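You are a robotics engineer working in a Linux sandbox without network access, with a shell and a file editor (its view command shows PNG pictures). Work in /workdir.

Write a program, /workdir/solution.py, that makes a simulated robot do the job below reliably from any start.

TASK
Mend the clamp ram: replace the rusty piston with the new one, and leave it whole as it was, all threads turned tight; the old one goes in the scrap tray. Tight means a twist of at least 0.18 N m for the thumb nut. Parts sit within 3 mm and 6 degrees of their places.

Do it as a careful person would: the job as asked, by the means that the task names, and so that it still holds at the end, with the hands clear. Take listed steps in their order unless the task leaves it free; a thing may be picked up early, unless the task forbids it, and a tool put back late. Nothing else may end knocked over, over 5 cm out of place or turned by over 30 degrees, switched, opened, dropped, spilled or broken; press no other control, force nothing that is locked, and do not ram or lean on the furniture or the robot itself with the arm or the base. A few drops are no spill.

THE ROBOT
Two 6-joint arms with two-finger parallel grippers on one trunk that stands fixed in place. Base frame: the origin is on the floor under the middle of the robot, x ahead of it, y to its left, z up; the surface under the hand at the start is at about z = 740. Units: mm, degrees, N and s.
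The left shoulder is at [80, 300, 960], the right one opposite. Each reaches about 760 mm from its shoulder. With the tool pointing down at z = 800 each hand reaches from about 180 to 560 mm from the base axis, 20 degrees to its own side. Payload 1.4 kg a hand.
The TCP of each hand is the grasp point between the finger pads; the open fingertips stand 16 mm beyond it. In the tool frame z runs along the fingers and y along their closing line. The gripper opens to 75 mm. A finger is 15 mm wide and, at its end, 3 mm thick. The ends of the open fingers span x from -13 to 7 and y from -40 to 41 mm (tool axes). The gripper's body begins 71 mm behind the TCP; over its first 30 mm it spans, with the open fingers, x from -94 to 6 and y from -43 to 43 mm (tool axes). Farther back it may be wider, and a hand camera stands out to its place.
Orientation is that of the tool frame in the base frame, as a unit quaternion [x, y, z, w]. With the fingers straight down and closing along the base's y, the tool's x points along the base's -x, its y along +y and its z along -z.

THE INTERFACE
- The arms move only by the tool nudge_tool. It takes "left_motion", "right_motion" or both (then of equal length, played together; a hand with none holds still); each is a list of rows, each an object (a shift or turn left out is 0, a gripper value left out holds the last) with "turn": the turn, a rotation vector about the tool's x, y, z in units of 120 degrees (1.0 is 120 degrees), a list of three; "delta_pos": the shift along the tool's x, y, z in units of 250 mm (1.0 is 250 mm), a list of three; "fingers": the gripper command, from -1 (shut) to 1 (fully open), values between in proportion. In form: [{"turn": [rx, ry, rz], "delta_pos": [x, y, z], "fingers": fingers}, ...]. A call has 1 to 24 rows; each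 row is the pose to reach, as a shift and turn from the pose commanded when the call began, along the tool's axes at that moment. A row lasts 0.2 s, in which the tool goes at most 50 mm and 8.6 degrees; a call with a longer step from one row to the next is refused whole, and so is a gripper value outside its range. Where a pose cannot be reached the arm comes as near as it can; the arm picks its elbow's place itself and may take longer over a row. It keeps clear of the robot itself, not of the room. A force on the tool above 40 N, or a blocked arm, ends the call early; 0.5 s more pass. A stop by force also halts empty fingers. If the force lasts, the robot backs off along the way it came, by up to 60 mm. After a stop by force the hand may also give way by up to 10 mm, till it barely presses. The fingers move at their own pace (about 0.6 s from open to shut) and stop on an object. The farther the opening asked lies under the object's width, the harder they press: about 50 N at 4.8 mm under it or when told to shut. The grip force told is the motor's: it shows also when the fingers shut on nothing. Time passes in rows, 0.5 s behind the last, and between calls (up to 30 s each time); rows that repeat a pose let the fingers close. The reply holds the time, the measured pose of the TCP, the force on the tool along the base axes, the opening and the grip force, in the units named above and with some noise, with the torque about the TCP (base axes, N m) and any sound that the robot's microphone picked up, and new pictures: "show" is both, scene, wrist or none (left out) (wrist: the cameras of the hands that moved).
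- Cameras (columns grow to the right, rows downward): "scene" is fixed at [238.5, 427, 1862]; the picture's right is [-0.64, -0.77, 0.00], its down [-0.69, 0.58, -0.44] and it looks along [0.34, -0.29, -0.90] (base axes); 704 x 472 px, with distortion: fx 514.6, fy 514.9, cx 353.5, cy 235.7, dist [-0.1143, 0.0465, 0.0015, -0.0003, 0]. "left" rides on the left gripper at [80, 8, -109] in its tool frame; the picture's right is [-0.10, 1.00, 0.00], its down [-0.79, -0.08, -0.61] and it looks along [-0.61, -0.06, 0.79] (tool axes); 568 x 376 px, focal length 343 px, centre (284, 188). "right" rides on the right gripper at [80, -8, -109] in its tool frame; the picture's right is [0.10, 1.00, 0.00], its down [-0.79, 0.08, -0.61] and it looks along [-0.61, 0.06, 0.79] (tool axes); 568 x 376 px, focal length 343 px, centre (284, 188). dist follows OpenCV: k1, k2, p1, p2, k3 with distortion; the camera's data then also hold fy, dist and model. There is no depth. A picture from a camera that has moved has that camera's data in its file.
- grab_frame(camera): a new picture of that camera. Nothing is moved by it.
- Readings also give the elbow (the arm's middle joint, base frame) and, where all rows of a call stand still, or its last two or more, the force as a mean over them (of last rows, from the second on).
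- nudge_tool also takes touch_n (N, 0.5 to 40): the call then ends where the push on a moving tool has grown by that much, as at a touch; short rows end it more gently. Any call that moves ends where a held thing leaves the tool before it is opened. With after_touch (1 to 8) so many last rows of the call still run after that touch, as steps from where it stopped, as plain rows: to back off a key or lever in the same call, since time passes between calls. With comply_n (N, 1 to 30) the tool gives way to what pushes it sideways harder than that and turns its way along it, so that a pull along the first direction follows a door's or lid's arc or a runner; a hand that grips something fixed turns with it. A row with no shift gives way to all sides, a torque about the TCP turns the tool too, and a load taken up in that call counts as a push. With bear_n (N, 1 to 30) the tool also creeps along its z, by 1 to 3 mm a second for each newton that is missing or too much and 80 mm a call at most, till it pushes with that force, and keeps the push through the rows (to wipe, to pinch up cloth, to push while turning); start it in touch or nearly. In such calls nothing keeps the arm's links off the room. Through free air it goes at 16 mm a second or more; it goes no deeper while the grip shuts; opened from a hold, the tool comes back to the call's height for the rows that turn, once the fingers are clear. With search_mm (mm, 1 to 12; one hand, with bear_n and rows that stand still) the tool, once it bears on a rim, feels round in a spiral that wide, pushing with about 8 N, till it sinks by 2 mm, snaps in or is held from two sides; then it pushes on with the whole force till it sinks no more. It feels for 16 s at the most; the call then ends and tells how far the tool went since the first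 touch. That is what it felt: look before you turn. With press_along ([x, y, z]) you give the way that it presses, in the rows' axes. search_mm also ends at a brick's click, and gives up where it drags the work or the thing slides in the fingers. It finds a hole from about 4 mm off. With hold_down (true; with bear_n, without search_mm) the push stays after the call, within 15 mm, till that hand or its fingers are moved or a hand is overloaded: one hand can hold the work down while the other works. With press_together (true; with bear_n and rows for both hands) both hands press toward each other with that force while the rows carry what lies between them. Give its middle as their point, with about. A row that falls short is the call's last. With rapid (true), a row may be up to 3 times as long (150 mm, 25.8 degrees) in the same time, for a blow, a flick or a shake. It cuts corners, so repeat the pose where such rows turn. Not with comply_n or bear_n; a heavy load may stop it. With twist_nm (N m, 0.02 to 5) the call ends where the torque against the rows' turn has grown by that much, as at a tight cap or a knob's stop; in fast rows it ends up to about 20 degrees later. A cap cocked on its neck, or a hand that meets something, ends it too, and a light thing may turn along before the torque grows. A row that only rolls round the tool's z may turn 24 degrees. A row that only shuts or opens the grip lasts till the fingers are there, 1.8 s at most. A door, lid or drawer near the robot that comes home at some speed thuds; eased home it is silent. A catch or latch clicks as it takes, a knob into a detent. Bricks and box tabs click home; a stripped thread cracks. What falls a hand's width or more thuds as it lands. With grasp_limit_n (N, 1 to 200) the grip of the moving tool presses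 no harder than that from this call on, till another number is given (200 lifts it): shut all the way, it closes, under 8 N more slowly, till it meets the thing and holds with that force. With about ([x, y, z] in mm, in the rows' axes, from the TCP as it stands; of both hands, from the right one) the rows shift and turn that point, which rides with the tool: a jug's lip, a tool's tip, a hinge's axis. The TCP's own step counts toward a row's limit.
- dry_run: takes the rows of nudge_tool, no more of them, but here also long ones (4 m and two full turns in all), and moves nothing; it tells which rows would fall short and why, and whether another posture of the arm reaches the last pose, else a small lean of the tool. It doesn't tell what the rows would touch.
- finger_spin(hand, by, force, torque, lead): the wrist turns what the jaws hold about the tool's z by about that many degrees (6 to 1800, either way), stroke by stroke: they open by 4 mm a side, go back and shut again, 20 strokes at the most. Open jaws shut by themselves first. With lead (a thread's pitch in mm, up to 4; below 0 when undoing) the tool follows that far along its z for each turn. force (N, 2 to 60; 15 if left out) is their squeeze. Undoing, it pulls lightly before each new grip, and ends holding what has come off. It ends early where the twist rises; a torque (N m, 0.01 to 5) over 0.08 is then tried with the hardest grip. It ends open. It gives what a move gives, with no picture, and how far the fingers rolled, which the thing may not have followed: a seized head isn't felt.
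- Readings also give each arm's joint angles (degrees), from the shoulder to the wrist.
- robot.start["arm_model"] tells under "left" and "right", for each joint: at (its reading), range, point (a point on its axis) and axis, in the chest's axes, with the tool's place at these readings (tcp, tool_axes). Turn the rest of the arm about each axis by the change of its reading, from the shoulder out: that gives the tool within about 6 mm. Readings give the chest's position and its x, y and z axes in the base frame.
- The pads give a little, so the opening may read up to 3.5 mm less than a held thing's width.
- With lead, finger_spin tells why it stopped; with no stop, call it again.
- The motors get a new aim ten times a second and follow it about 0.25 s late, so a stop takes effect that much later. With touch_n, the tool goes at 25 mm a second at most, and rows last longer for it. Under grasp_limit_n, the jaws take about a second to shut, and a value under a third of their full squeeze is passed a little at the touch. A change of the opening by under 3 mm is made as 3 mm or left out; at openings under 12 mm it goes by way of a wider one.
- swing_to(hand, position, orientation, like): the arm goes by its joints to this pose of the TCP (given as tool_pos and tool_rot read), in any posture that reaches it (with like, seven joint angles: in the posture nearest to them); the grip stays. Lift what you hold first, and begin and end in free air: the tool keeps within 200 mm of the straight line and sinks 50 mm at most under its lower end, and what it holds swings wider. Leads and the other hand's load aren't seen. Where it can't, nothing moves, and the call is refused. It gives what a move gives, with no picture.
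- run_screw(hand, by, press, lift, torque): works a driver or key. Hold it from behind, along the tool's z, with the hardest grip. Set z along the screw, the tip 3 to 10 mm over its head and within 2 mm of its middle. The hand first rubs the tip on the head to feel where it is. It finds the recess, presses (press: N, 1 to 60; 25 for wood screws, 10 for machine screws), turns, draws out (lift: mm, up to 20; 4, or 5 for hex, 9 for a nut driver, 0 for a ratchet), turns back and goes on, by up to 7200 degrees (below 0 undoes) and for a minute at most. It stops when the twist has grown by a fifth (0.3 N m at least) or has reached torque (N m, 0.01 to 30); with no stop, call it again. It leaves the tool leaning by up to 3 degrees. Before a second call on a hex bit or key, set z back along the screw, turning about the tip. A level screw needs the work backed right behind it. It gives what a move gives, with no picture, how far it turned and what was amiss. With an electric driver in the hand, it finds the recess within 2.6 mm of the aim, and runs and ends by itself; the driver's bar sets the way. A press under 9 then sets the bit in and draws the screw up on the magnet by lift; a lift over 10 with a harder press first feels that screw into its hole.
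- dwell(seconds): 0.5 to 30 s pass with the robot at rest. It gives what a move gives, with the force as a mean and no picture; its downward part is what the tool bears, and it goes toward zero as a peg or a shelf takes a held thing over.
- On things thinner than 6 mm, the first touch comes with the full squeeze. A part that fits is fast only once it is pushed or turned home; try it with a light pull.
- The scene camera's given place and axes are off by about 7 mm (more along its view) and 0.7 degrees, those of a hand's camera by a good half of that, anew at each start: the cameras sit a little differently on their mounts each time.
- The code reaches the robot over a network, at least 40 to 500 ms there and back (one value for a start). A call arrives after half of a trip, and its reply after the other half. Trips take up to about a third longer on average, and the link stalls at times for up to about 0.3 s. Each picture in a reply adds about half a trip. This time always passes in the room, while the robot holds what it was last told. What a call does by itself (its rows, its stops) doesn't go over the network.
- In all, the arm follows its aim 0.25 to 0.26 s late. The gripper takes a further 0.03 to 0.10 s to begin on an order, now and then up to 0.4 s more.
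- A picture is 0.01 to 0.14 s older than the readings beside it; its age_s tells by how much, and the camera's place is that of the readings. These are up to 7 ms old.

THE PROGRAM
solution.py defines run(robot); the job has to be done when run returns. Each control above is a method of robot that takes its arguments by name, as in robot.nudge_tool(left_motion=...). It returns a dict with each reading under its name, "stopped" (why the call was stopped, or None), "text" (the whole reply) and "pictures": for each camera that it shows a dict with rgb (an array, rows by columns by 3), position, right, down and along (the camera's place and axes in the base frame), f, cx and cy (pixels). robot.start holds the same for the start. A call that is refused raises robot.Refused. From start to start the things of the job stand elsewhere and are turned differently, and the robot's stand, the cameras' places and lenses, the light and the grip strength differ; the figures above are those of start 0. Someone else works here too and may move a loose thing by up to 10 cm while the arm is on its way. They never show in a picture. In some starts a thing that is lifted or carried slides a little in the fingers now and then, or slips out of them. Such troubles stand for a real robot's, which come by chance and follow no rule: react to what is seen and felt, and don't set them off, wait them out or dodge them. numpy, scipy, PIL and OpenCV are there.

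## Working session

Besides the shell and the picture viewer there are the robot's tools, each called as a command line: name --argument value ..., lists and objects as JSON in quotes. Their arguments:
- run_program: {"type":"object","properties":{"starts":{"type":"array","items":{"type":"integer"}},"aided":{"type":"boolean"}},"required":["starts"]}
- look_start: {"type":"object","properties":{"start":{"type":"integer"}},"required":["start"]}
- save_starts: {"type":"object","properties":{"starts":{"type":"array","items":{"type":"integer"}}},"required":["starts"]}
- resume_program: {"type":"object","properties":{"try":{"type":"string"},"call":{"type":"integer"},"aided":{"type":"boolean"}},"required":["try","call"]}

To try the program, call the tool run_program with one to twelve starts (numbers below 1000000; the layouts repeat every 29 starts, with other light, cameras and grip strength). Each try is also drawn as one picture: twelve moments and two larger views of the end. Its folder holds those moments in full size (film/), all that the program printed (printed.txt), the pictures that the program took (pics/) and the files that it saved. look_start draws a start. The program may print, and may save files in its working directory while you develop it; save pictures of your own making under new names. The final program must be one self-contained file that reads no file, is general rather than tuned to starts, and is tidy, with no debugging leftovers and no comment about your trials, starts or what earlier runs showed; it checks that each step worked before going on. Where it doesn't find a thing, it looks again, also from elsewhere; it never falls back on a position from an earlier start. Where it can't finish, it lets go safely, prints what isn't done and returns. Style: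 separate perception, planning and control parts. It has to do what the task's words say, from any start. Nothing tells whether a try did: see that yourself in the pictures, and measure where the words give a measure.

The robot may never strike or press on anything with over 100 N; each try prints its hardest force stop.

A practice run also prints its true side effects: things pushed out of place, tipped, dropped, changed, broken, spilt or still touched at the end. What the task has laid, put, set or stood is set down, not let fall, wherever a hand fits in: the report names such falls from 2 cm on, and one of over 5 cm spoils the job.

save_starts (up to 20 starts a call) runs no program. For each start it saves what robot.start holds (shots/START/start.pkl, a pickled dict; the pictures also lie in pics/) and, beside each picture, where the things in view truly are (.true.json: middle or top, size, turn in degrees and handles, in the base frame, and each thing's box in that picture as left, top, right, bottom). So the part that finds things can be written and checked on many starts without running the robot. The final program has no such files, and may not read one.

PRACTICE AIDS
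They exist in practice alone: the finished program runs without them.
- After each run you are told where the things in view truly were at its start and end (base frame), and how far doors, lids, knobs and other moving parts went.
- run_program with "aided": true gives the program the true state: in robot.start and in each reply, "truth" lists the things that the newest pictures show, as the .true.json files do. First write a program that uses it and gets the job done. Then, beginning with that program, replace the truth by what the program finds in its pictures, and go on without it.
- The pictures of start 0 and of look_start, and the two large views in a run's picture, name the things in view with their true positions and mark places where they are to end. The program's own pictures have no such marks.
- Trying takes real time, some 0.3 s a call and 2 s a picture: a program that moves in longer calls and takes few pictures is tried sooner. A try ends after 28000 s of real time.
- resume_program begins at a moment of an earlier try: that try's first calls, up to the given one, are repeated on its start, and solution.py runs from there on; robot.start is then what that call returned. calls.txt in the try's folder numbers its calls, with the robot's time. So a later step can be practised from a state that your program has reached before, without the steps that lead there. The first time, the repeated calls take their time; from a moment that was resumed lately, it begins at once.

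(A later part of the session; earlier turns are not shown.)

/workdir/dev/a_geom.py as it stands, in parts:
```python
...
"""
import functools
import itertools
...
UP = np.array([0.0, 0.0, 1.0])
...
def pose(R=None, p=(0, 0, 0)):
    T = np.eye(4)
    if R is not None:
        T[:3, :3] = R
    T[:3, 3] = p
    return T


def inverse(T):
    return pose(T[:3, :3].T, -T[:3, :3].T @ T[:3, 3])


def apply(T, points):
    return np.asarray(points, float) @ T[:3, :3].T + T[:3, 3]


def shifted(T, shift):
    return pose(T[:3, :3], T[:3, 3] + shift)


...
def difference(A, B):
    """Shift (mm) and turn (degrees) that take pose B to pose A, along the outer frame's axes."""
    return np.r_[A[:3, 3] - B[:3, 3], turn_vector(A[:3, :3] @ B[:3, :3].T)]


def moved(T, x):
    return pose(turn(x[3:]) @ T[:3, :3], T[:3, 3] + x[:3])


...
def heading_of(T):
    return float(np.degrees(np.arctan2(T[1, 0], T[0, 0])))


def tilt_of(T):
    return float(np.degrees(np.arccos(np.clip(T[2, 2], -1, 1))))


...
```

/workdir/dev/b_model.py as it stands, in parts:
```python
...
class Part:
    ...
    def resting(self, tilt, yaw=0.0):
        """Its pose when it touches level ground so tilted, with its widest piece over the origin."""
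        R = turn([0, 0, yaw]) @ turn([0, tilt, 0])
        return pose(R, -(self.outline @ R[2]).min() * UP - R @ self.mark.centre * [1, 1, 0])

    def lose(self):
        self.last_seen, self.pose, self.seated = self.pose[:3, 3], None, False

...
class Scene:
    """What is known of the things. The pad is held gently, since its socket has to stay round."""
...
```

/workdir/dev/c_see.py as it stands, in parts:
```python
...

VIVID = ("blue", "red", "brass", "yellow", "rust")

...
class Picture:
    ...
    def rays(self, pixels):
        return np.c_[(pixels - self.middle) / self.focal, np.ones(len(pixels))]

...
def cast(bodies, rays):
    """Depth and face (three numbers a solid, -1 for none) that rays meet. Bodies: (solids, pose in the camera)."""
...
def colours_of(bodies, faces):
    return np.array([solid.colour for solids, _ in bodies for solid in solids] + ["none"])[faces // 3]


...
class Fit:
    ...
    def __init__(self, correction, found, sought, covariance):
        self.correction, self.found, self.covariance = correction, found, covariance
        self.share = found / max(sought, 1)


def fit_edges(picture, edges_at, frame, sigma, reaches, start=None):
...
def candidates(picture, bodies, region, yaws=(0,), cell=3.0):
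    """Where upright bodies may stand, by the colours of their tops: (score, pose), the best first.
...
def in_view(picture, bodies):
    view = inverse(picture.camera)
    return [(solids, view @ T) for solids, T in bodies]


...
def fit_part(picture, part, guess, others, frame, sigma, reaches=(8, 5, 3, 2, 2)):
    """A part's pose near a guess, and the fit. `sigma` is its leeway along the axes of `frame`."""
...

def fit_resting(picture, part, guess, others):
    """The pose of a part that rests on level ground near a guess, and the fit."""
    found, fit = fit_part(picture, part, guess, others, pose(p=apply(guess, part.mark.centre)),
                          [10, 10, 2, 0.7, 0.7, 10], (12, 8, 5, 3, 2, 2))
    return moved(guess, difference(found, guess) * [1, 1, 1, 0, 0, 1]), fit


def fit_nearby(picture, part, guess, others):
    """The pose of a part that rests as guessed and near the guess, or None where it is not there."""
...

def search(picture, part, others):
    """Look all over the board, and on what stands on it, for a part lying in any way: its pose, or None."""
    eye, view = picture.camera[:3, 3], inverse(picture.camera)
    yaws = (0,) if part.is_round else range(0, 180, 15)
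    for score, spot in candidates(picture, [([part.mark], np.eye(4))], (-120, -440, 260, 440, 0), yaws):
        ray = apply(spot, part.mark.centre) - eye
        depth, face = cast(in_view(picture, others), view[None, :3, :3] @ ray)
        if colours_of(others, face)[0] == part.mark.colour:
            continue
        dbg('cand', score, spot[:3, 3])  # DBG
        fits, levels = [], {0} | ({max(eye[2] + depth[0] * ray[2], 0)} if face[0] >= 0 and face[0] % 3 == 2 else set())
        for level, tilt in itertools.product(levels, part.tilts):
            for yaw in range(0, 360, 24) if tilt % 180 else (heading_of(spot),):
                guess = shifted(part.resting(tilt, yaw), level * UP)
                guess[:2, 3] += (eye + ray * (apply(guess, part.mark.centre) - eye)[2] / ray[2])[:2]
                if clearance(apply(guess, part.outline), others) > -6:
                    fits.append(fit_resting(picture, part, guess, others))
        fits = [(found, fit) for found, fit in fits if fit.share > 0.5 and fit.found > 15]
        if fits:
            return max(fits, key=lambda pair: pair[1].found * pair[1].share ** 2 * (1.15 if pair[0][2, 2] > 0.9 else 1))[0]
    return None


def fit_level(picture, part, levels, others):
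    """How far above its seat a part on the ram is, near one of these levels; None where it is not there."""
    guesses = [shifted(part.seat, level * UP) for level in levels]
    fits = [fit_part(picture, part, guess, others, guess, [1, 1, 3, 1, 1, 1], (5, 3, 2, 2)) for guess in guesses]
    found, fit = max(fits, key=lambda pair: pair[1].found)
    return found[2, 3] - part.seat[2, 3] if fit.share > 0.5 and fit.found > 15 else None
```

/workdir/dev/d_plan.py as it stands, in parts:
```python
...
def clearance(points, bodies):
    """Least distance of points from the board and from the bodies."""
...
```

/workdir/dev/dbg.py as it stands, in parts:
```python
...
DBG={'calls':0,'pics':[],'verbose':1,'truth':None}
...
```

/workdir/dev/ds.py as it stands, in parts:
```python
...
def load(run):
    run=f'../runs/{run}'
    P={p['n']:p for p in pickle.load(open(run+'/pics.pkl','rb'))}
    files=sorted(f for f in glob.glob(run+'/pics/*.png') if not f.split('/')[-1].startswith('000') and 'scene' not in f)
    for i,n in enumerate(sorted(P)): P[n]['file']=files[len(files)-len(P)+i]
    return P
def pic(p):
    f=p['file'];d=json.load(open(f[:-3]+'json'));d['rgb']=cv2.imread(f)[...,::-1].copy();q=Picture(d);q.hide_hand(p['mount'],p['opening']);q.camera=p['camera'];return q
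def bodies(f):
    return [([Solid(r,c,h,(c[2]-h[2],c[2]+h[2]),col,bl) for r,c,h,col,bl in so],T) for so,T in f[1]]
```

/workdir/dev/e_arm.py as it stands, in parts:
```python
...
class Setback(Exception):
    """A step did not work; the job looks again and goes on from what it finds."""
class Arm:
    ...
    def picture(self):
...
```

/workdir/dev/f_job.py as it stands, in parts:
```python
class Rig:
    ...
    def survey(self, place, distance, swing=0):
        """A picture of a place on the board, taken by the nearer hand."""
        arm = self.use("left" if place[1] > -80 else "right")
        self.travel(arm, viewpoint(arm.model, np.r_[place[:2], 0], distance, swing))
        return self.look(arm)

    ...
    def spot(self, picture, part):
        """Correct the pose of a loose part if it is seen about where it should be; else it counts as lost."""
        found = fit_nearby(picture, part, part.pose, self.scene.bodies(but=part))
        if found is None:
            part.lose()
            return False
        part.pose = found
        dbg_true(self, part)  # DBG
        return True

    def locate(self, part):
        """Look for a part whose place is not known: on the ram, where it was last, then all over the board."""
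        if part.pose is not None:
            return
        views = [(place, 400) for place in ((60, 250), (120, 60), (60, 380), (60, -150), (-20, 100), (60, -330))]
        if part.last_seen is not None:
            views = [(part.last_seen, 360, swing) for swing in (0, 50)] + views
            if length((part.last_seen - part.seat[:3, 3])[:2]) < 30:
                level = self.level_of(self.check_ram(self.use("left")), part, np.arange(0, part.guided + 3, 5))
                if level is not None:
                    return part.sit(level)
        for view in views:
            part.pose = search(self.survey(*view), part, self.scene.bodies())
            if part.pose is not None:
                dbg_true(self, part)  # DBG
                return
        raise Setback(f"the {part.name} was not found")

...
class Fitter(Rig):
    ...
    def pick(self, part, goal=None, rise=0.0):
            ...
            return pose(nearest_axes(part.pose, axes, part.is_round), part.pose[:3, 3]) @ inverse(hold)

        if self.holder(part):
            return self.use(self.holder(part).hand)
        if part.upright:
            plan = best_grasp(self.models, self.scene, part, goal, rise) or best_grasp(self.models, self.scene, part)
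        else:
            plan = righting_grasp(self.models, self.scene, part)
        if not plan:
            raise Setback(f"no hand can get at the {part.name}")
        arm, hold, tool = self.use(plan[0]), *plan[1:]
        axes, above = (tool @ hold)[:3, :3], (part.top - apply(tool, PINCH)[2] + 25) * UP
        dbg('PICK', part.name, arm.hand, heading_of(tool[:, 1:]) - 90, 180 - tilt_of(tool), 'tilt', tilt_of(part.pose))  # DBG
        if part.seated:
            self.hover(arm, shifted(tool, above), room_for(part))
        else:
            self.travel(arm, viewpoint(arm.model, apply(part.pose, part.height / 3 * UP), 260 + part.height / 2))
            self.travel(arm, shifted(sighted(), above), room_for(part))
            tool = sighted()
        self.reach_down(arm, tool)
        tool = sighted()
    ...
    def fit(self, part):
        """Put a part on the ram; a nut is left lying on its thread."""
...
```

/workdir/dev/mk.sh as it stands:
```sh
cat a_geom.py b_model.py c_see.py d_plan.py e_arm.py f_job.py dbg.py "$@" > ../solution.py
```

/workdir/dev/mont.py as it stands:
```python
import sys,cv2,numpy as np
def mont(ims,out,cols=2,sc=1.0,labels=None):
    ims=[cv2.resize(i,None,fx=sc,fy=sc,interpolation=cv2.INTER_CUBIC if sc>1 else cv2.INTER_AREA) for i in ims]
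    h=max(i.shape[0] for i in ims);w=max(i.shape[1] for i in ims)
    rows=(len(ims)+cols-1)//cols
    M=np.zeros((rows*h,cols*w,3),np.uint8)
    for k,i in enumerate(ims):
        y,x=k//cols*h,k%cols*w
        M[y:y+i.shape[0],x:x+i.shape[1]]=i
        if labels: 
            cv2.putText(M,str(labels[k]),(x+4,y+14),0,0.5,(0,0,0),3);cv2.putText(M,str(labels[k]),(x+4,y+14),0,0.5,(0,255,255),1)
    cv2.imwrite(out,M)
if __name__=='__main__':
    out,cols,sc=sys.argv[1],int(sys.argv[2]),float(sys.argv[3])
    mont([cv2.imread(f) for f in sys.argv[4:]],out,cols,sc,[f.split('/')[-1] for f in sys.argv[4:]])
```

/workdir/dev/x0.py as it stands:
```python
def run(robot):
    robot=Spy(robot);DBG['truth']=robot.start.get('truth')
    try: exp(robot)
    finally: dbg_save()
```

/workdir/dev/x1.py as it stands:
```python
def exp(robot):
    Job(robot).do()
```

```bash
cd /workdir; grep -n -B60 "DONE 2" runs/023_start12/printed.txt | cut -c1-160 | awk '!/fit new piston 0\.[0-4]/' | tail -40; ls runs/023_start12/pics | head -30; cat dev/ov.py dev/ds.py
```

```text
37-cand 0.8 [  57. -107.    0.]
56-[22]   fit new piston 0.82 37 [ 1.22 10.    1.99  0.7   0.7   0.76]
96-      true new piston [152. 121.  64.] 134.0 0 mine [ 60.8 -46.4  13.6] -93.2 97.0
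97:DONE 2 True 40.4
000_left.json
000_left.png
000_right.json
000_right.png
000_scene.json
000_scene.png
003_scene.json
003_scene.png
005_right.json
005_right.png
008_right.json
008_right.png
010_right.json
010_right.png
014_left.json
014_left.png
017_left.json
017_left.png
019_left.json
019_left.png
022_scene.json
022_scene.png
024_left.json
024_left.png
026_left.json
026_left.png
029_left.json
029_left.png
031_left.json
031_left.png
# ov.py run scale cols crop(x0,y0,x1,y1 or -) n1 n2 ... : overlays (upright)
exec(open('a_geom.py').read()+open('b_model.py').read()+open('c_see.py').read())
import sys,pickle,glob,json
from mont import mont
run=f'../runs/{sys.argv[1]}';sc=float(sys.argv[2]);cols=int(sys.argv[3]);crop=sys.argv[4]
try: P={p['n']:p for p in pickle.load(open(run+'/pics.pkl','rb'))}
except Exception: P={}
files=sorted(f for f in glob.glob(run+'/pics/*.png') if not f.split('/')[-1].startswith('000') and 'scene' not in f)
ims=[];lab=[]
for a in sys.argv[5:]:
    n=int(a.rstrip('r'));p=P.get(n)
    n=min(P,key=lambda k:abs(k-n));p=P[n];f=files[len(files)-len(P)+sorted(P).index(n)]
    im=cv2.imread(f);d=json.load(open(f[:-3]+'json'));d['rgb']=im[...,::-1];pic=Picture(d)
    im=cv2.resize((255*(im/255)**.75).astype(np.uint8),None,fx=sc,fy=sc,interpolation=cv2.INTER_CUBIC)
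    if p and a[-1]!='r':
        if 'mount' in p: pic.hide_hand(p['mount'],p['opening'])
        last={f[0]:f for f in p['fits']}
        for k,(name,bodies,sh,fo) in enumerate(last.values()):
            B=[]
            for so,T in bodies:
                S=[]
                for r,c,h,col,bl in so:
                    s=Solid(r,c,h,(c[2]-h[2],c[2]+h[2]),col,bl);S.append(s)
                B.append((S,T))
            pts=visible_edges(pic,B,[],2.0/sc)[0]
            for u,v in np.round((pic.pixels(pts)+.5)*sc-.5).astype(int):
                if 0<=v<im.shape[0] and 0<=u<im.shape[1]: im[v,u]=[(0,255,0),(255,0,255),(0,255,255),(255,255,0)][k%4]
    if crop!='-':
        x0,y0,x1,y1=[int(int(v)*sc) for v in crop.split(',')];im=im[y0:y1,x0:x1]
    ims.append(im if 'scene' in f else np.ascontiguousarray(im[::-1,::-1]));lab.append(a)
mont(ims,'/tmp/a.png',cols,1.0,lab)
import sys,pickle,glob,json
exec(open('a_geom.py').read()+open('b_model.py').read()+open('c_see.py').read())
np.set_printoptions(suppress=True,linewidth=200,precision=2)
def dbg_fit(*a): pass
def load(run):
    run=f'../runs/{run}'
    P={p['n']:p for p in pickle.load(open(run+'/pics.pkl','rb'))}
    files=sorted(f for f in glob.glob(run+'/pics/*.png') if not f.split('/')[-1].startswith('000') and 'scene' not in f)
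    for i,n in enumerate(sorted(P)): P[n]['file']=files[len(files)-len(P)+i]
    return P
def pic(p):
    f=p['file'];d=json.load(open(f[:-3]+'json'));d['rgb']=cv2.imread(f)[...,::-1].copy();q=Picture(d);q.hide_hand(p['mount'],p['opening']);q.camera=p['camera'];return q
def bodies(f):
    return [([Solid(r,c,h,(c[2]-h[2],c[2]+h[2]),col,bl) for r,c,h,col,bl in so],T) for so,T in f[1]]
```

```bash
cd /workdir; sed -n 25,40p runs/023_start12/printed.txt | cut -c1-200; cd dev; python3 ov.py 023_start12 1.5 1 - 22r
```

```text
[17] 35.9 l nudge 16   p [-67.2 260.2 263.3] F [ 1.3 -0.2 -0.2] Tz -0.09 w 75.0 0.1  
tray [  52. -300.    0.]
DONE 1 True 35.9
CHECKPOINT 1 call 18
[19] 37.8 l nudge 5   p [-60.2 231.2 235.9] F [-1.4  0.4 -0.9] Tz 0.0 w 75.0 0.0  
[20]   fit ram 0.72 347 [0.72 0.71 0.45 0.14 0.1  0.15]
   sight left [ 1.61 -0.05  0.08 -0.44 -0.06  0.07]
cand 0.14 [ 60. -35.   0.]
[20]   fit new piston 0.0 0 [ 6.38  7.93  2.    0.7   0.7  10.  ]
[21] 40.4 l nudge 7   p [  7.1  97.6 238.5] F [ 2.7 -0.9  2.3] Tz -0.04 w 75.0 0.0  
[22]   fit ram 0.71 382 [0.28 0.24 0.28 0.06 0.09 0.09]
   sight left [-0.36 -0.01 -0.52 -0.    0.06 -0.1 ]
cand 0.8 [  57. -107.    0.]
[22]   fit new piston 0.07 7 [ 1.94  2.66  1.94  0.69  0.68 10.  ]
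[22]   fit new piston 0.07 2 [9.98 4.93 1.99 0.7  0.7  8.84]
[22]   fit new piston 0.16 5 [2.61 2.58 1.96 0.7  0.7  2.28]
```

View /tmp/a.png

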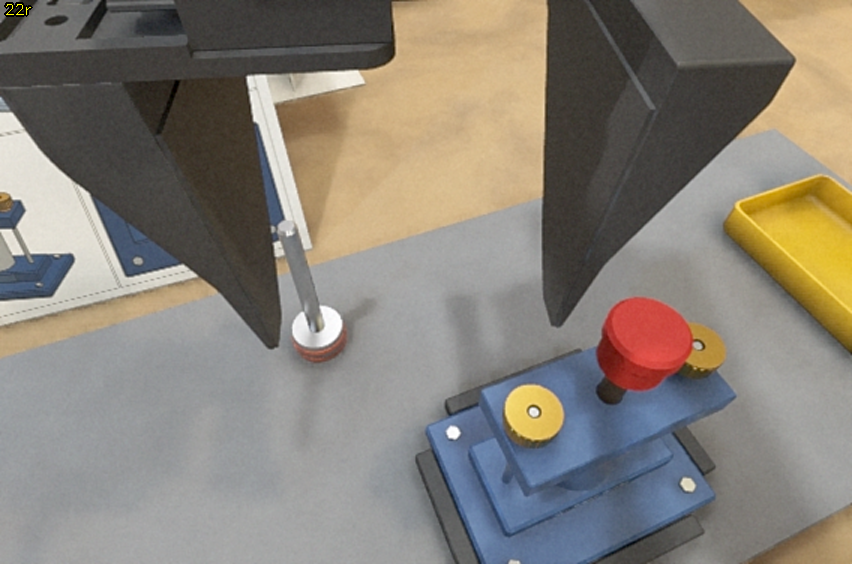

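```bash
cd /workdir/dev; python3 - <<'EOF'
s=open('c_see.py').read()
a=s.index('def search(picture, part, others):'); b=s.index('def fit_level(')
s=s[:a]+'''def greyed(picture, bodies, colours):
    """A copy of the picture in which the bodies have lost these colours."""
    height, width = picture.hidden.shape
    u, v = np.meshgrid(np.arange(1.5, width, 4), np.arange(1.5, height, 4))
    face = cast(in_view(picture, bodies), picture.rays(np.c_[u.ravel(), v.ravel()]))[1]
    mask = cv2.dilate(np.uint8(np.isin(colours_of(bodies, face), colours).reshape(u.shape)), np.ones((5, 5)))
    result = copy.copy(picture)
    result.image = np.where(cv2.resize(mask, (width, height))[..., None], np.float32(100), picture.image)
    return result


def search(picture, part, others):
    """Look all over the board, and on what stands on it, for a part lying in any way: its pose, or None."""
    def merit(found, fit):
        return fit.found * fit.share ** 2 * (1.15 if tilt_of(found) < 20 else 1)

    eye, view, fits = picture.camera[:3, 3], inverse(picture.camera), []
    rest = greyed(picture, others, REDDISH if part.mark.colour in REDDISH else [part.mark.colour])
    yaws = (0,) if part.is_round else range(0, 180, 15)
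    for score, spot in candidates(rest, [([part.mark], np.eye(4))], (-120, -440, 260, 440, 0), yaws)[:3]:
        dbg('cand', score, spot[:3, 3])  # DBG
        ray = apply(spot, part.mark.centre) - eye
        depth, face = cast(in_view(picture, others), view[None, :3, :3] @ ray)
        on_top = face[0] >= 0 and face[0] % 3 == 2
        for level, tilt in itertools.product({0, max(eye[2] + depth[0] * ray[2], 0) if on_top else 0}, part.tilts):
            for yaw in range(0, 360, 24) if tilt % 180 else (heading_of(spot),):
                guess = shifted(part.resting(tilt, yaw), level * UP)
                guess[:2, 3] += (eye + ray * (apply(guess, part.mark.centre) - eye)[2] / ray[2])[:2]
                if clearance(apply(guess, part.outline), others) > -6:
                    fits.append(fit_resting(picture, part, guess, others))
    fits = [(found, fit) for found, fit in fits if fit.share > 0.5 and fit.found > 15]
    return max(fits, key=lambda pair: merit(*pair))[0] if fits else None


'''+s[b:]
s=s.replace('VIVID = ("blue", "red", "brass", "yellow", "rust")','REDDISH = ("red", "rust")\nVIVID = ("blue", "brass", "yellow") + REDDISH')
open('c_see.py','w').write(s)
s=open('a_geom.py').read().replace('import functools','import copy\nimport functools');open('a_geom.py','w').write(s)
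s=open('f_job.py').read()
s=s.replace('''            part.pose = search(self.survey(*view), part, self.scene.bodies())
            if part.pose is not None:
''','''            glimpse = search(self.survey(*view), part, self.scene.bodies())
            for swing in (-25, 35) * (glimpse is not None):
                if part.pose is None:
                    part.pose = search(self.survey(glimpse[:3, 3], 340, swing), part, self.scene.bodies())
            if part.pose is not None:
''')
s=s.replace('''        if not plan:
            raise Setback(f"no hand can get at the {part.name}")
''','''        if not plan:
            if not part.seated:
                part.lose()
            raise Setback(f"no hand can get at the {part.name}")
''')
open('f_job.py','w').write(s)
EOF
cat > t11.py <<'EOF'
exec(open('ds.py').read()+'\n'+open('d_plan.py').read())
import time
def dbg(*a): print(*a)
def dbg_fit(*a): pass
for run,ns in (('023_start12',(20,22)),('023_start7',(20,22,24))):
    P=load(run)
    for n in ns:
        if n not in P: continue
        p=P[n];q=pic(p);S=Scene()
        f=[f for f in p['fits'] if f[0]=='ram']
        if f: q.camera=inverse(f[-1][1][0][1])
        t=time.time();r=search(q,S.new,S.bodies());print(run,n,None if r is None else (r[:3,3],tilt_of(r)),time.time()-t)
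EOF
python3 t11.py; grep -E "true new" ../runs/023_start7/printed.txt | head -3
```

```text
cand 0.1380669 [ 60. -35.   0.]
023_start12 20 None 0.1755979061126709
cand 0.38986212 [141. 121.   0.]
cand 0.09676056 [-90. -92.   0.]
023_start12 22 (array([142.2 , 121.3 ,  -2.08]), 0.0) 7.5523765087127686
cand 0.38963613 [102. -80.   0.]
cand 0.38131103 [  0. 214.   0.]
cand 0.21422477 [-120.   94.    0.]
023_start7 20 (array([ -0.84, 213.94,  -1.39]), 0.0) 10.748161315917969
      true new piston [ 10. 210.  64.] 91.0 0 mine [ -0.8 213.9  62.6] -0.07 0.0
      true new piston [ 10. 210.  64.] 91.0 0 mine [ 12.2 209.4  61.5] -0.08 0.0
      true new piston [ 10. 210.  64.] 91.0 0 mine [ 11.1 209.6  62. ] -0.09 0.0
```

```bash
cd /workdir/dev; python3 ov.py 023_start7 1.5 1 - 20r
```

```text
(no output)
```

View /tmp/a.png

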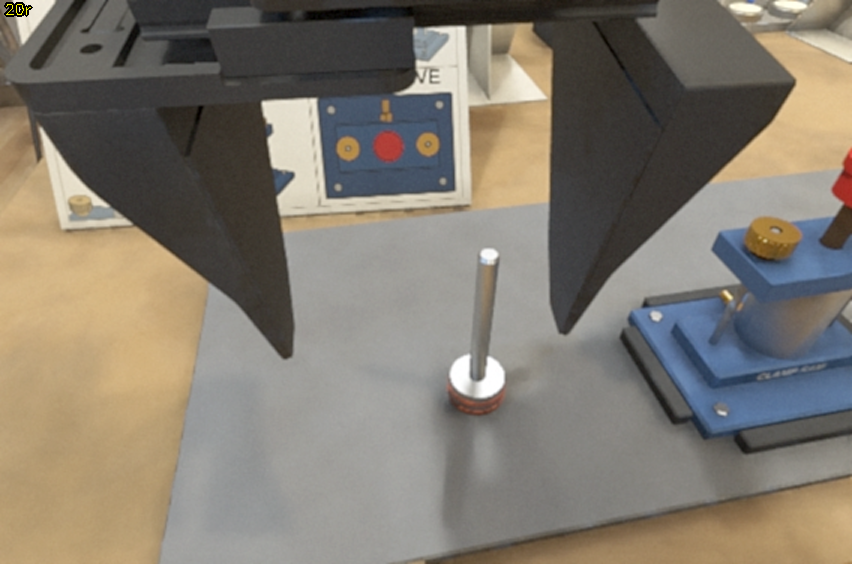

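```bash
cd /workdir/dev; python3 - <<'EOF'
s=open('c_see.py').read()
s=s.replace('REDDISH = ("red", "rust")\nVIVID = ("blue", "brass", "yellow") + REDDISH','''VIVID = ("blue", "red", "brass", "yellow", "rust")
ALIKE = {"blue": ["blue"], "red": ["red", "rust"], "brass": ["brass", "yellow"], "rust": ["red", "rust", "brass"]}''')
s=s.replace('rest = greyed(picture, others, REDDISH if part.mark.colour in REDDISH else [part.mark.colour])','rest = greyed(picture, others, ALIKE[part.mark.colour])')
s=s.replace('''                    fits.append(fit_resting(picture, part, guess, others))
    fits = [(found, fit) for found, fit in fits if fit.share > 0.5 and fit.found > 15]
    return max(fits, key=lambda pair: merit(*pair))[0] if fits else None
''','''                    fits.append(fit_nearby(picture, part, guess, others, 1 if tilt % 180 else 5))
        fits = [(found, fit) for found, fit in fits if fit.good]
        if any(fit.share > 0.62 for _, fit in fits):
            break
    return max(fits, key=lambda pair: merit(*pair))[0] if fits else None
''')
a=s.index('def fit_resting('); b=s.index('def greyed(')
s=s[:a]+'''def fit_nearby(picture, part, guess, others, tries=5):
    """The pose of a part that rests on level ground as guessed and near the guess, and the fit."""
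    fits = []
    for shift in ((0, 0), (0, -9), (0, 9), (8, 0), (-8, 0))[:tries]:
        start = shifted(guess, picture.camera[:3, :2] @ shift * [1, 1, 0])
        found, fit = fit_part(picture, part, start, others, pose(p=apply(start, part.mark.centre)),
                              [10, 10, 2, 0.7, 0.7, 10], (12, 8, 5, 3, 2, 2))
        fits.append((moved(start, difference(found, start) * [1, 1, 1, 0, 0, 1]), fit))
        if fit.share > 0.75:
            break
    return max(fits, key=lambda pair: pair[1].found)


'''+s[b:]
s=s.replace('''        self.share = found / max(sought, 1)
''','''        self.share = found / max(sought, 1)
        self.good = self.share > 0.5 and found > 15
''')
s=s.replace("return found[2, 3] - part.seat[2, 3] if fit.share > 0.5 and fit.found > 15 else None","return found[2, 3] - part.seat[2, 3] if fit.good else None")
open('c_see.py','w').write(s)
s=open('f_job.py').read()
s=s.replace('''        found = fit_nearby(picture, part, part.pose, self.scene.bodies(but=part))
        if found is None:
''','''        found, fit = fit_nearby(picture, part, part.pose, self.scene.bodies(but=part))
        if not fit.good:
''')
open('f_job.py','w').write(s)
EOF
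grep -n fit_resting *.py | grep -v "^old\|^t[0-9]"; python3 t11.py; grep -E "DONE|Setback|PICK|PARK|DROP|MISFIT|true" ../runs/023_start7/printed.txt | cut -c1-150 | sed -n 22,80p
```

```text
023_start12 20 None 0.1160287857055664
cand 0.38986212 [141. 121.   0.]
023_start12 22 (array([153.34, 120.97,  -0.72]), 0.0) 5.500643253326416
cand 0.38131103 [  0. 214.   0.]
023_start7 20 (array([ 12.5 , 209.95,  -1.57]), 0.0) 5.647775650024414
PARK [ -10. -170.    0.] 0.0
      true rubber pad [  -6. -170.   44.] -104.0 0 mine [  -7.4 -171.    45.5] -75.18 0.71
      true rubber pad [  -7. -168.   12.] -104.0 0 mine [  -8.2 -169.2   14.5] -75.05 0.0
DONE 5 True 50.6
PICK new piston left -15.07 0.0 tilt 0.0
      true new piston [ 10. 210.  64.] 91.0 0 mine [ 12.2 209.4  61.5] -0.08 0.0
      true new piston [ 10. 210.  64.] 91.0 0 mine [ 11.1 209.6  62. ] -0.09 0.0
      true new piston [ 10. 210.  64.] 91.0 0 mine [ 11.  209.5  62.6] -0.09 0.0
      true new piston [  9. 210.  87.] 91.0 1 mine [ 10.4 209.   84.3] -105.2 1.32
DROP new piston 40 [ 24.19 205.25  53.85]
DONE 6 True 160.4
      true new piston [-32. 131.  14.] 141.0 97 mine [-26.9 126.4  14. ] 57.15 97.0
DONE 7 True 167.0
PICK rubber pad right 14.95 0.0 tilt 0.0
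      true rubber pad [  -7. -168.   12.] -104.0 0 mine [  -7.9 -168.    13.6] -75.05 0.0
      true rubber pad [  -7. -168.   12.] -104.0 0 mine [  -8.6 -167.5   12.6] -75.07 0.0
      true rubber pad [  -7. -168.   12.] -104.0 0 mine [  -8.3 -167.4   13.7] -75.1 0.0
      true rubber pad [  -8. -168.   21.] -104.0 0 mine [  -7.7 -167.3   19.7] -75.38 1.02
DROP rubber pad 60 [   0.86 -166.04   61.88]
DONE 8 True 175.1
      true rubber pad [ -21. -171.   16.] -75.0 84 mine [ -20.4 -170.3   16. ] -162.37 83.0
PICK rubber pad right 17.63 38.0 tilt 83.0
      true rubber pad [ -21. -171.   16.] -75.0 84 mine [ -20.5 -170.6   16.3] -162.59 83.0
      true rubber pad [ -21. -171.   16.] -75.0 84 mine [ -20.4 -170.6   17.5] -162.74 83.0
      true rubber pad [ -21. -171.   16.] -75.0 84 mine [ -17.7 -164.7   15.6] -163.14 83.0
      true rubber pad [ -22. -168.   29.] -78.0 83 mine [ -19.9 -166.2   28.8] -73.58 82.13
PARK [ -30. -150.    0.] 0.0
      true rubber pad [ -28. -150.   45.] 36.0 2 mine [ -28.  -149.9   45.2] 59.86 0.58
      true rubber pad [ -28. -148.   12.] 38.0 0 mine [ -28.3 -148.5   15. ] 60.68 0.0
PICK rubber pad right 0.68 16.0 tilt 0.0
      true rubber pad [ -28. -148.   12.] 38.0 0 mine [ -29.  -149.1   14.3] 60.69 0.0
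      true rubber pad [ -28. -148.   12.] 38.0 0 mine [ -29.7 -149.1   14.3] 60.68 0.0
      true rubber pad [ -28. -148.   12.] 38.0 0 mine [ -28.1 -147.5   12.7] 60.68 0.0
      true rubber pad [ -32. -150.   20.] 38.0 1 mine [ -30.6 -149.8   19.4] -89.22 1.51
      true rubber pad [  0.  -2. 197.] 67.0 1 mine [  1.5  -0.8 195.9] -60.24 0.33
      true rubber pad [ -1.  -2. 178.] 67.0 0 mine [  1.1  -0.3 176.7] -60.24 0.64
      true rubber pad [  0.   0. 156.] 67.0 0 mine [  0.    0.  156.8] 0.0 0.0
DONE 9 True 175.1
PICK new piston left 57.15 6.0 tilt 97.0
      true new piston [-32. 131.  14.] 141.0 97 mine [-30.9 129.1  14.2] 55.59 97.0
Setback: the new piston is not where it was
      true new piston [-32. 131.  14.] 141.0 97 mine [-27.5 127.3  13.2] 58.23 97.0
PICK new piston left 58.23 6.0 tilt 97.0
Setback: the new piston is not where it was
      true new piston [-32. 131.  14.] 141.0 97 mine [-35.9 131.6  13.1] 48.53 97.0
PICK new piston left -131.47 30.0 tilt 97.0
      true new piston [-32. 131.  14.] 141.0 97 mine [-33.4 130.3  12. ] 52.08 97.0
Setback: the new piston is not where it was
      true new piston [-32. 131.  14.] 141.0 97 mine [ 30.9 216.5  30.3] 54.21 80.0
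PICK new piston left 54.21 14.0 tilt 80.0
Setback: the new piston is not where it was
      true new piston [-32. 131.  14.] 141.0 97 mine [ 26.6 218.   12.7] -122.02 97.0
PICK new piston left 57.98 22.0 tilt 97.0
Setback: the new piston is not where it was
      true new piston [-32. 131.  14.] 141.0 97 mine [-31.  128.7  14.3] 55.57 97.0
PICK new piston left 55.57 6.0 tilt 97.0
      true new piston [-32. 131.  14.] 141.0 97 mine [-34.  130.4  12.9] 52.22 97.0
      true new piston [-32. 131.  14.] 141.0 97 mine [-30.  132.8  10.7] 53.43 97.0
      true new piston [-32. 131.  14.] 141.0 97 mine [-28.8 132.    9.3] 53.49 97.0
```

```bash
cd /workdir/dev; sh mk.sh x0.py x1.py; python3 -c "
import ast;ast.parse(open('../solution.py').read())"
```

```text
(no output)
```

run_program --starts '[29,34,42,38]' --aided true

```text
start 29: the program ran to its end; ended at 387 s after 174 calls; force stops 1, the hardest at 40 N; side effects: none; picture: runs/024_start29/film.png
truly, at the start (base frame, mm): new piston middle [613.0, 127.0, 816.0], turned 170.0 degrees; ram head middle [485.0, 110.0, 852.0], turned -90.0 degrees; rubber pad middle [485.0, 110.0, 908.0], turned -90.0 degrees; thumb nut middle [485.0, 155.0, 871.0], turned -90.0 degrees; thumb nut middle [485.0, 65.0, 871.0], turned -90.0 degrees; rusty piston middle [485.0, 110.0, 846.0], turned -90.0 degrees; scrap tray middle [535.0, -190.0, 767.0], turned -90.0 degrees; ram barrel middle [485.0, 110.0, 815.0], turned -90.0 degrees; ram kit board middle [555.0, 110.0, 752.0], turned -90.0 degrees
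truly, at the end (base frame, mm): new piston middle [613.0, 126.0, 816.0], turned 170.0 degrees; ram head middle [482.0, 107.0, 863.0], turned -82.0 degrees; rubber pad middle [477.0, 257.0, 764.0], turned -60.0 degrees; thumb nut middle [473.0, 338.0, 760.0], turned 76.0 degrees; thumb nut middle [490.0, 61.0, 881.0], turned 54.0 degrees; rusty piston middle [480.0, 107.0, 857.0], turned -84.0 degrees; ram scrap top [535.0, -191.0, 756.0], turned -90.0 degrees; ram barrel middle [477.0, 110.0, 827.0], turned -82.0 degrees; scrap tray middle [535.0, -191.0, 767.0], turned -90.0 degrees; ram kit board middle [555.0, 108.0, 752.0], turned -90.0 degrees
8]
[158] 353.7 l nudge 11   p [ -3.9 -40.  126.9] F [-2.3 -0.2 16.1] Tz -0.03 w 39.4 0.1  
Setback: the fingers met something
[159] 354.9 l nudge 2   p [ -4.  -40.6 129.5] F [ 2.2 -3.2  3. ] Tz 0.04 w 39.4 0.5  
[160] 360.5 l nudge 13  39.4 p [ -2.9 -44.1 165.3] F [ 7.1 -6.1  1.1] Tz -0.05 w 39.4 0.0  
[161]   fit ram 0.2 54 [0.77 0.2  0.55 0.15 0.78 0.51]
[162] 363.9 l nudge 11   p [-104.4   59.8  249.6] F [ 4.4 -4.1  3. ] Tz 0.05 w 39.4 0.2  
[163]   fit ram 0.76 554 [0.52 0.45 0.34 0.09 0.11 0.12]
   sight left [-13.06  19.05 -19.08  -3.7   -4.32  -3.28]
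[164] 368.0 l nudge 9  39.4 p [ -4.8 -42.8 161.3] F [ 6.4 -6.3  0.8] Tz -0.08 w 39.4 0.1  
      settle [-0.01 -2.06  0.03 -0.42 -0.23  0.63]
[165] 369.9 l nudge 6   p [ -3.5 -43.4 136.5] F [ 2.  -1.8 -0.6] Tz -0.04 w 39.4 0.0  
[166]   fit ram 0.21 67 [0.41 0.12 0.3  0.12 0.24 0.31]
      settle [-0.31  0.44 -2.31  0.17  0.19  0.03]
[167] 371.4 l nudge 1   p [ -4.2 -43.  133. ] F [ 2.4 -2.6  3.7] Tz 0.05 w 39.4 0.1  
      settle [ 0.79  0.51  0.67  0.2  -0.09 -0.14]
[168] 373.4 l nudge 6 {'rapid': True} 36.4 p [-14.2 -18.1 142. ] F [2.6 0.1 4.4] Tz 0.1 w 35.9 0.0  
Setback: the fingers met something
[169] 374.5 l nudge 2   p [-15.5 -16.3 146.2] F [-7.1  5.7 -2.3] Tz 0.04 w 36.3 0.1  
[170] 377.5 l nudge 24   p [ 16.5 -11.  142.8] F [ 7.1 -5.1  2.2] Tz -0.06 w 36.3 0.2 stopped in row 10 (left hand): the force on the tool passed its limit at 40 N (the reading {'stops so far': '1, the hardest at 40 N'}
Setback: the left arm was stopped (stopped in row 10 (left hand): the force on the tool passed its limit at 40 N (the readings are from after the stop); the commanded pose is now the measured one)
[171] 378.6 l nudge 2   p [ 16.6 -10.5 142.5] F [ 1.5 -1.4  1.1] Tz 0.0 w 36.3 0.0  {'stops so far': '1, the hardest at 40 N'}
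[172] 379.6 l nudge 2   p [ 16.8 -10.1 142.3] F [ 1.8 -1.2  0.1] Tz 0.03 w 36.3 0.0  {'stops so far': '1, the hardest at 40 N'}
[173] 385.6 l nudge 24   p [-134.6  241.   261.1] F [ 3.3 -1.5  2.8] Tz -0.02 w 36.3 0.1  {'stops so far': '1, the hardest at 40 N'}
[174] 386.8 l nudge 2   p [-133.9  241.3  231.6] F [6.7 0.2 3.1] Tz -0.06 w 36.3 0.0  {'stops so far': '1, the hardest at 40 N'}
Not done: take off the right thumb nut; take off the ram head; put the rusty piston in the scrap tray; fit the new piston; fit the ram head; fit the left thumb nut; run down the left thumb nut; fit the right thumb nut; run down the right thumb nut; tighten the thumb nuts; fit the rubber pad; check the ram

start 34: the program ran to its end; ended at 1415 s after 347 calls; force stops 0; side effects: none; picture: runs/024_start34/film.png
truly, at the start (base frame, mm): new piston middle [456.0, 311.0, 816.0], turned -132.0 degrees; ram head middle [335.0, 110.0, 852.0], turned -90.0 degrees; rubber pad middle [335.0, 110.0, 908.0], turned -90.0 degrees; thumb nut middle [335.0, 155.0, 871.0], turned -90.0 degrees; thumb nut middle [335.0, 65.0, 871.0], turned -90.0 degrees; rusty piston middle [335.0, 110.0, 846.0], turned -90.0 degrees; ram scrap top [385.0, -190.0, 756.0], turned -90.0 degrees; scrap tray middle [385.0, -190.0, 767.0], turned -90.0 degrees; ram barrel middle [335.0, 110.0, 815.0], turned -90.0 degrees; ram kit board middle [405.0, 110.0, 752.0], turned -90.0 degrees; ram leaflet middle [707.0, 456.0, 873.0], turned -90.0 degrees
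truly, at the end (base frame, mm): new piston middle [335.0, 110.0, 846.0], turned -162.0 degrees; ram head middle [409.0, 436.0, 762.0], turned 29.0 degrees; rubber pad middle [345.0, 259.0, 764.0], turned -45.0 degrees; thumb nut middle [425.0, 219.0, 760.0], turned -116.0 degrees; thumb nut middle [346.0, 337.0, 760.0], turned -100.0 degrees; rusty piston middle [365.0, -166.0, 820.0], turned -131.0 degrees; ram scrap top [386.0, -189.0, 756.0], turned -90.0 degrees; scrap tray middle [386.0, -189.0, 767.0], turned -90.0 degrees; ram barrel middle [335.0, 110.0, 815.0], turned -90.0 degrees; ram kit board middle [405.0, 110.0, 752.0], turned -90.0 degrees; ram leaflet middle [707.0, 456.0, 873.0], turned -90.0 degrees
]   fit new piston 0.27 59 [ 0.46  2.56  1.67  0.69  0.49 10.  ]
[345]   fit new piston 0.18 40 [ 0.5   2.83  1.72  0.69  0.5  10.  ]
[345]   fit new piston 0.28 60 [ 0.46  2.55  1.67  0.69  0.49 10.  ]
[345]   fit new piston 0.27 59 [ 0.46  2.55  1.67  0.69  0.49 10.  ]
[345]   fit new piston 0.25 41 [ 0.57  2.93  1.87  0.69  0.66 10.  ]
[345]   fit new piston 0.24 51 [0.45 2.91 1.86 0.7  0.65 1.4 ]
[345]   fit new piston 0.3 57 [0.49 2.68 1.7  0.67 0.68 1.13]
[345]   fit new piston 0.29 51 [0.51 2.73 1.72 0.67 0.69 1.03]
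[345]   fit new piston 0.34 60 [0.42 2.5  1.64 0.69 0.7  0.46]
[345]   fit new piston 0.29 72 [0.51 2.55 1.62 0.61 0.66 0.45]
[345]   fit new piston 0.27 77 [0.46 2.58 1.64 0.67 0.66 0.73]
[345]   fit new piston 0.18 51 [0.46 3.2  1.89 0.7  0.64 1.34]
[345]   fit new piston 0.22 66 [0.42 2.62 1.69 0.67 0.62 1.05]
[345]   fit new piston 0.21 63 [0.47 2.76 1.71 0.66 0.65 1.08]
[345]   fit new piston 0.27 55 [0.63 2.82 1.84 0.69 0.7  1.07]
[345]   fit new piston 0.18 35 [0.54 2.69 1.73 0.6  0.7  0.42]
[345]   fit new piston 0.32 60 [0.49 2.7  1.88 0.68 0.7  0.58]
[345]   fit new piston 0.32 46 [0.77 2.82 1.88 0.7  0.7  1.7 ]
[345]   fit new piston 0.26 49 [0.46 2.97 1.78 0.69 0.64 1.87]
[345]   fit new piston 0.63 52 [0.64 2.83 1.85 0.7  0.7  0.95]
[345]   fit new piston 0.35 53 [0.45 2.67 1.7  0.44 0.69 0.26]
[345]   fit new piston 0.32 52 [0.48 2.72 1.87 0.68 0.7  0.6 ]
[345]   fit new piston 0.24 60 [0.5  2.52 1.6  0.56 0.55 0.43]
[345]   fit new piston 0.21 67 [0.39 2.72 1.77 0.69 0.52 0.78]
[345]   fit new piston 0.13 38 [0.68 3.07 1.87 0.7  0.68 1.35]
[345]   fit new piston 0.16 55 [0.47 1.94 1.33 0.66 0.64 0.75]
[345]   fit new piston 0.17 48 [0.61 2.61 1.75 0.66 0.69 0.81]
[345]   fit new piston 0.22 53 [0.54 2.29 1.65 0.61 0.7  0.36]
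[345]   fit new piston 0.32 78 [0.45 2.74 1.82 0.68 0.7  0.42]
[345]   fit new piston 0.27 58 [0.46 2.82 1.71 0.69 0.68 1.43]
[345]   fit new piston 0.28 60 [0.45 2.86 1.75 0.69 0.66 1.28]
      true new piston [ 0.  0. 94.] -162.0 0 mine [-85.3  32.7  14. ] -109.94 97.0
Setback: no hand can get at the new piston
[346] 1410.9 r nudge 2   p [ -16.2 -358.9  186. ] F [-1.4  0.4  0.8] Tz 0.01 w 33.0 0.0  
[347] 1414.6 r nudge 15   p [ -26.1 -480.9  261.1] F [ 2.5 -0.1 -1.1] Tz -0.03 w 33.0 0.0  
Not done: fit the new piston; fit the ram head; fit the left thumb nut; run down the left thumb nut; fit the right thumb nut; run down the right thumb nut; tighten the thumb nuts; fit the rubber pad; check the ram

start 42: the program ran to its end; ended at 733 s after 349 calls; force stops 0; side effects: none; picture: runs/024_start42/film.png
truly, at the start (base frame, mm): new piston middle [501.0, 199.0, 816.0], turned -4.0 degrees; ram head middle [435.0, 10.0, 852.0], turned -90.0 degrees; rubber pad middle [435.0, 10.0, 908.0], turned -90.0 degrees; thumb nut middle [435.0, 55.0, 871.0], turned -90.0 degrees; thumb nut middle [435.0, -35.0, 871.0], turned -90.0 degrees; ram scrap top [485.0, -290.0, 756.0], turned -90.0 degrees; scrap tray middle [485.0, -290.0, 767.0], turned -90.0 degrees; ram barrel middle [435.0, 10.0, 815.0], turned -90.0 degrees; ram kit board middle [505.0, 10.0, 752.0], turned -90.0 degrees; ram leaflet middle [782.0, 291.0, 873.0], turned -89.0 degrees
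truly, at the end (base frame, mm): new piston middle [405.0, -17.0, 852.0], turned -18.0 degrees; ram head middle [482.0, 15.0, 774.0], turned -136.0 degrees; rubber pad middle [396.0, -189.0, 764.0], turned -104.0 degrees; thumb nut middle [394.0, 132.0, 760.0], turned 148.0 degrees; thumb nut middle [473.0, -207.0, 760.0], turned -97.0 degrees; rusty piston middle [449.0, -310.0, 820.0], turned -122.0 degrees; ram scrap top [458.0, -316.0, 756.0], turned -89.0 degrees; scrap tray middle [458.0, -316.0, 767.0], turned -89.0 degrees; ram barrel middle [401.0, -17.0, 822.0], turned -88.0 degrees
0.17 0.2  0.07 0.11 0.11]
   sight left [-0.51  0.16  0.07  0.08  0.15  0.16]
cand 0.36 [111.  37.   0.]
[339]   fit ram head 0.18 21 [2.43 0.35 1.81 0.7  0.62 2.26]
[339]   fit ram head 0.17 20 [2.48 0.35 1.81 0.7  0.62 0.97]
[339]   fit ram head 0.18 21 [2.63 0.35 1.89 0.7  0.69 1.32]
[339]   fit ram head 0.17 15 [1.99 0.94 1.6  0.67 0.5  1.13]
[339]   fit ram head 0.2 24 [2.63 0.34 1.87 0.7  0.69 1.  ]
[340] 716.4 l nudge 7   p [-62.5 -26.5 161. ] F [-0.7  1.9  0.4] Tz -0.01 w 33.0 0.1  {'stops so far': 4}
[341]   fit ram 0.69 458 [0.31 0.2  0.25 0.07 0.1  0.12]
   sight left [-0.51  0.58  0.07 -0.36 -0.29 -0.3 ]
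cand 0.09 [96. 25.  0.]
[342] 720.1 l nudge 12   p [-94.1 281.  211.6] F [ 4.8 -1.8  3.3] Tz 0.09 w 33.0 0.1  {'stops so far': 4}
[343]   fit ram 0.64 338 [0.99 0.81 1.41 0.22 0.15 0.16]
   sight left [ 0.24 -1.97  3.11  0.28  0.27  0.2 ]
cand 0.93 [96. 16.  0.]
[344] 723.0 l nudge 8   p [-21.5 139.5 212.4] F [-5.8  3.9 -4. ] Tz 0.02 w 33.0 0.0  {'stops so far': 4}
[345]   fit ram 0.7 493 [0.41 0.41 0.39 0.12 0.09 0.09]
   sight left [ 0.21  0.27 -0.17 -0.02 -0.06  0.05]
cand 0.65 [99. 25.  0.]
[345]   fit ram head 0.64 113 [1.03 0.82 1.37 0.59 0.57 0.68]
[345]   fit ram head 0.64 113 [1.02 0.81 1.36 0.59 0.57 0.68]
[345]   fit ram head 0.64 114 [1.04 0.82 1.39 0.59 0.57 0.68]
[345]   fit ram head 0.64 113 [1.04 0.82 1.37 0.59 0.57 0.68]
[345]   fit ram head 0.64 112 [1.05 0.82 1.39 0.59 0.57 0.68]
[346] 726.3 l nudge 7   p [ 37.5 124.6 168.5] F [-2.   0.9 -0.2] Tz 0.05 w 33.0 0.2  {'stops so far': 4}
[347]   fit ram 0.72 360 [0.26 0.39 0.33 0.12 0.08 0.1 ]
   sight left [ 0.26 -0.21  0.09 -0.09  0.04 -0.16]
cand 0.8 [99. 28.  0.]
[347]   fit ram head 0.67 88 [0.73 1.28 1.56 0.61 0.59 0.71]
[347]   fit ram head 0.67 88 [0.73 1.27 1.56 0.61 0.59 0.7 ]
[347]   fit ram head 0.67 87 [0.73 1.28 1.57 0.61 0.59 0.71]
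[347]   fit ram head 0.34 75 [1.02 1.07 1.65 0.61 0.61 0.69]
[347]   fit ram head 0.67 87 [0.73 1.28 1.57 0.61 0.59 0.71]
      true ram head [47.  5. 22.] -136.0 15 mine [94.9 18.  12.1] 138.41 0.0
Setback: no hand can get at the ram head
[348] 729.0 l nudge 2   p [ 37.  123.5 168.2] F [-4.8  1.8 -1.8] Tz 0.04 w 33.0 0.1  {'stops so far': 4}
[349] 732.6 l nudge 14   p [-109.9  384.8  243. ] F [4.9 0.2 3.1] Tz -0.05 w 33.0 0.0  {'stops so far': 4}
Not done: fit the ram head; fit the left thumb nut; run down the left thumb nut; fit the right thumb nut; run down the right thumb nut; tighten the thumb nuts; fit the rubber pad; check the ram

start 38: the program ran to its end; ended at 1571 s after 837 calls; force stops 0; side effects: ram nut1 on the floor; picture: runs/024_start38/film.png
truly, at the start (base frame, mm): new piston middle [634.0, 366.0, 816.0], turned -108.0 degrees; ram head middle [485.0, 160.0, 852.0], turned -90.0 degrees; rubber pad middle [485.0, 160.0, 908.0], turned -90.0 degrees; thumb nut middle [485.0, 205.0, 871.0], turned -90.0 degrees; thumb nut middle [485.0, 115.0, 871.0], turned -90.0 degrees; rusty piston middle [485.0, 160.0, 846.0], turned -90.0 degrees; ram scrap top [535.0, -140.0, 756.0], turned -90.0 degrees; ram barrel middle [485.0, 160.0, 815.0], turned -90.0 degrees; scrap tray middle [535.0, -140.0, 767.0], turned -90.0 degrees; ram kit board middle [555.0, 160.0, 752.0], turned -90.0 degrees
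truly, at the end (base frame, mm): new piston middle [486.0, 159.0, 846.0], turned -132.0 degrees; ram head middle [485.0, 159.0, 852.0], turned -89.0 degrees; rubber pad middle [476.0, 264.0, 764.0], turned -75.0 degrees; thumb nut middle [561.0, 290.0, 760.0], turned -94.0 degrees; rusty piston middle [541.0, -132.0, 820.0], turned -120.0 degrees; ram scrap top [535.0, -140.0, 756.0], turned -90.0 degrees; ram barrel middle [485.0, 160.0, 815.0], turned -90.0 degrees; scrap tray middle [535.0, -140.0, 767.0], turned -90.0 degrees; ram kit board middle [555.0, 160.0, 752.0], turned -90.0 degrees
5]   fit left thumb nut 0.89 8 [0.74 5.85 1.83 0.7  0.7  9.39]
[835]   fit left thumb nut 0.0 0 [10.  10.   2.   0.7  0.7 10. ]
[835]   fit left thumb nut 0.0 0 [10.  10.   2.   0.7  0.7 10. ]
[835]   fit left thumb nut 0.0 0 [10.  10.   2.   0.7  0.7 10. ]
[835]   fit left thumb nut 0.64 9 [0.73 5.97 1.84 0.7  0.7  9.82]
[835]   fit left thumb nut 0.68 13 [0.72 5.08 1.78 0.7  0.7  9.74]
[835]   fit left thumb nut 0.71 17 [0.61 5.13 1.78 0.7  0.7  6.12]
[835]   fit left thumb nut 0.64 7 [0.76 6.31 1.85 0.7  0.7  9.9 ]
[835]   fit left thumb nut 0.67 14 [0.78 4.99 1.77 0.7  0.7  9.37]
[835]   fit left thumb nut 0.67 20 [0.69 4.84 1.77 0.7  0.7  8.31]
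[835]   fit left thumb nut 0.0 0 [10.  10.   2.   0.7  0.7 10. ]
[835]   fit left thumb nut 0.5 12 [0.75 5.35 1.8  0.7  0.7  8.05]
[835]   fit left thumb nut 0.69 11 [0.82 5.13 1.8  0.7  0.7  6.7 ]
[835]   fit left thumb nut 0.57 12 [0.81 5.08 1.78 0.7  0.7  9.02]
[835]   fit left thumb nut 0.65 15 [0.7  4.95 1.77 0.7  0.7  7.  ]
[835]   fit left thumb nut 0.62 13 [0.79 5.03 1.77 0.7  0.7  9.22]
[835]   fit left thumb nut 0.0 0 [10.  10.   2.   0.7  0.7 10. ]
[835]   fit left thumb nut 0.0 0 [10.  10.   2.   0.7  0.7 10. ]
[835]   fit left thumb nut 0.67 24 [0.78 5.05 1.76 0.7  0.69 4.2 ]
[835]   fit left thumb nut 0.58 11 [1.33 5.77 1.81 0.7  0.7  9.61]
[835]   fit left thumb nut 0.6 12 [0.74 5.24 1.8  0.7  0.7  9.24]
[835]   fit left thumb nut 0.73 16 [0.66 5.05 1.78 0.7  0.7  5.77]
[835]   fit left thumb nut 0.63 12 [0.71 5.15 1.78 0.7  0.7  9.42]
[835]   fit left thumb nut 0.0 0 [10.  10.   2.   0.7  0.7 10. ]
[835]   fit left thumb nut 0.78 21 [0.65 4.87 1.77 0.7  0.7  7.87]
[835]   fit left thumb nut 0.59 23 [ 0.57  4.86  1.77  0.7   0.69 10.  ]
[835]   fit left thumb nut 0.72 18 [ 0.57  4.95  1.8   0.7   0.69 10.  ]
[835]   fit left thumb nut 0.59 23 [ 0.57  4.85  1.77  0.7   0.69 10.  ]
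[835]   fit left thumb nut 0.57 23 [ 0.57  4.85  1.77  0.7   0.69 10.  ]
[835]   fit left thumb nut 0.0 0 [10.  10.   2.   0.7  0.7 10. ]
      true left thumb nut [ 76. 130.   8.] -94.0 0 mine [87.5  5.8 13.2] -22.91 90.0
Setback: no hand can get at the left thumb nut
[836] 1567.2 r nudge 2   p [  93.7 -406.9  138.5] F [ 1.7 -0.1  0.1] Tz -0.04 w 33.3 0.0  
[837] 1570.8 r nudge 14   p [-163.9 -506.5  260.6] F [ 3.9 -0.1  3.5] Tz 0.03 w 33.3 0.1  
Not done: fit the left thumb nut; run down the left thumb nut; fit the right thumb nut; run down the right thumb nut; tighten the thumb nuts; fit the rubber pad; check the ram
```

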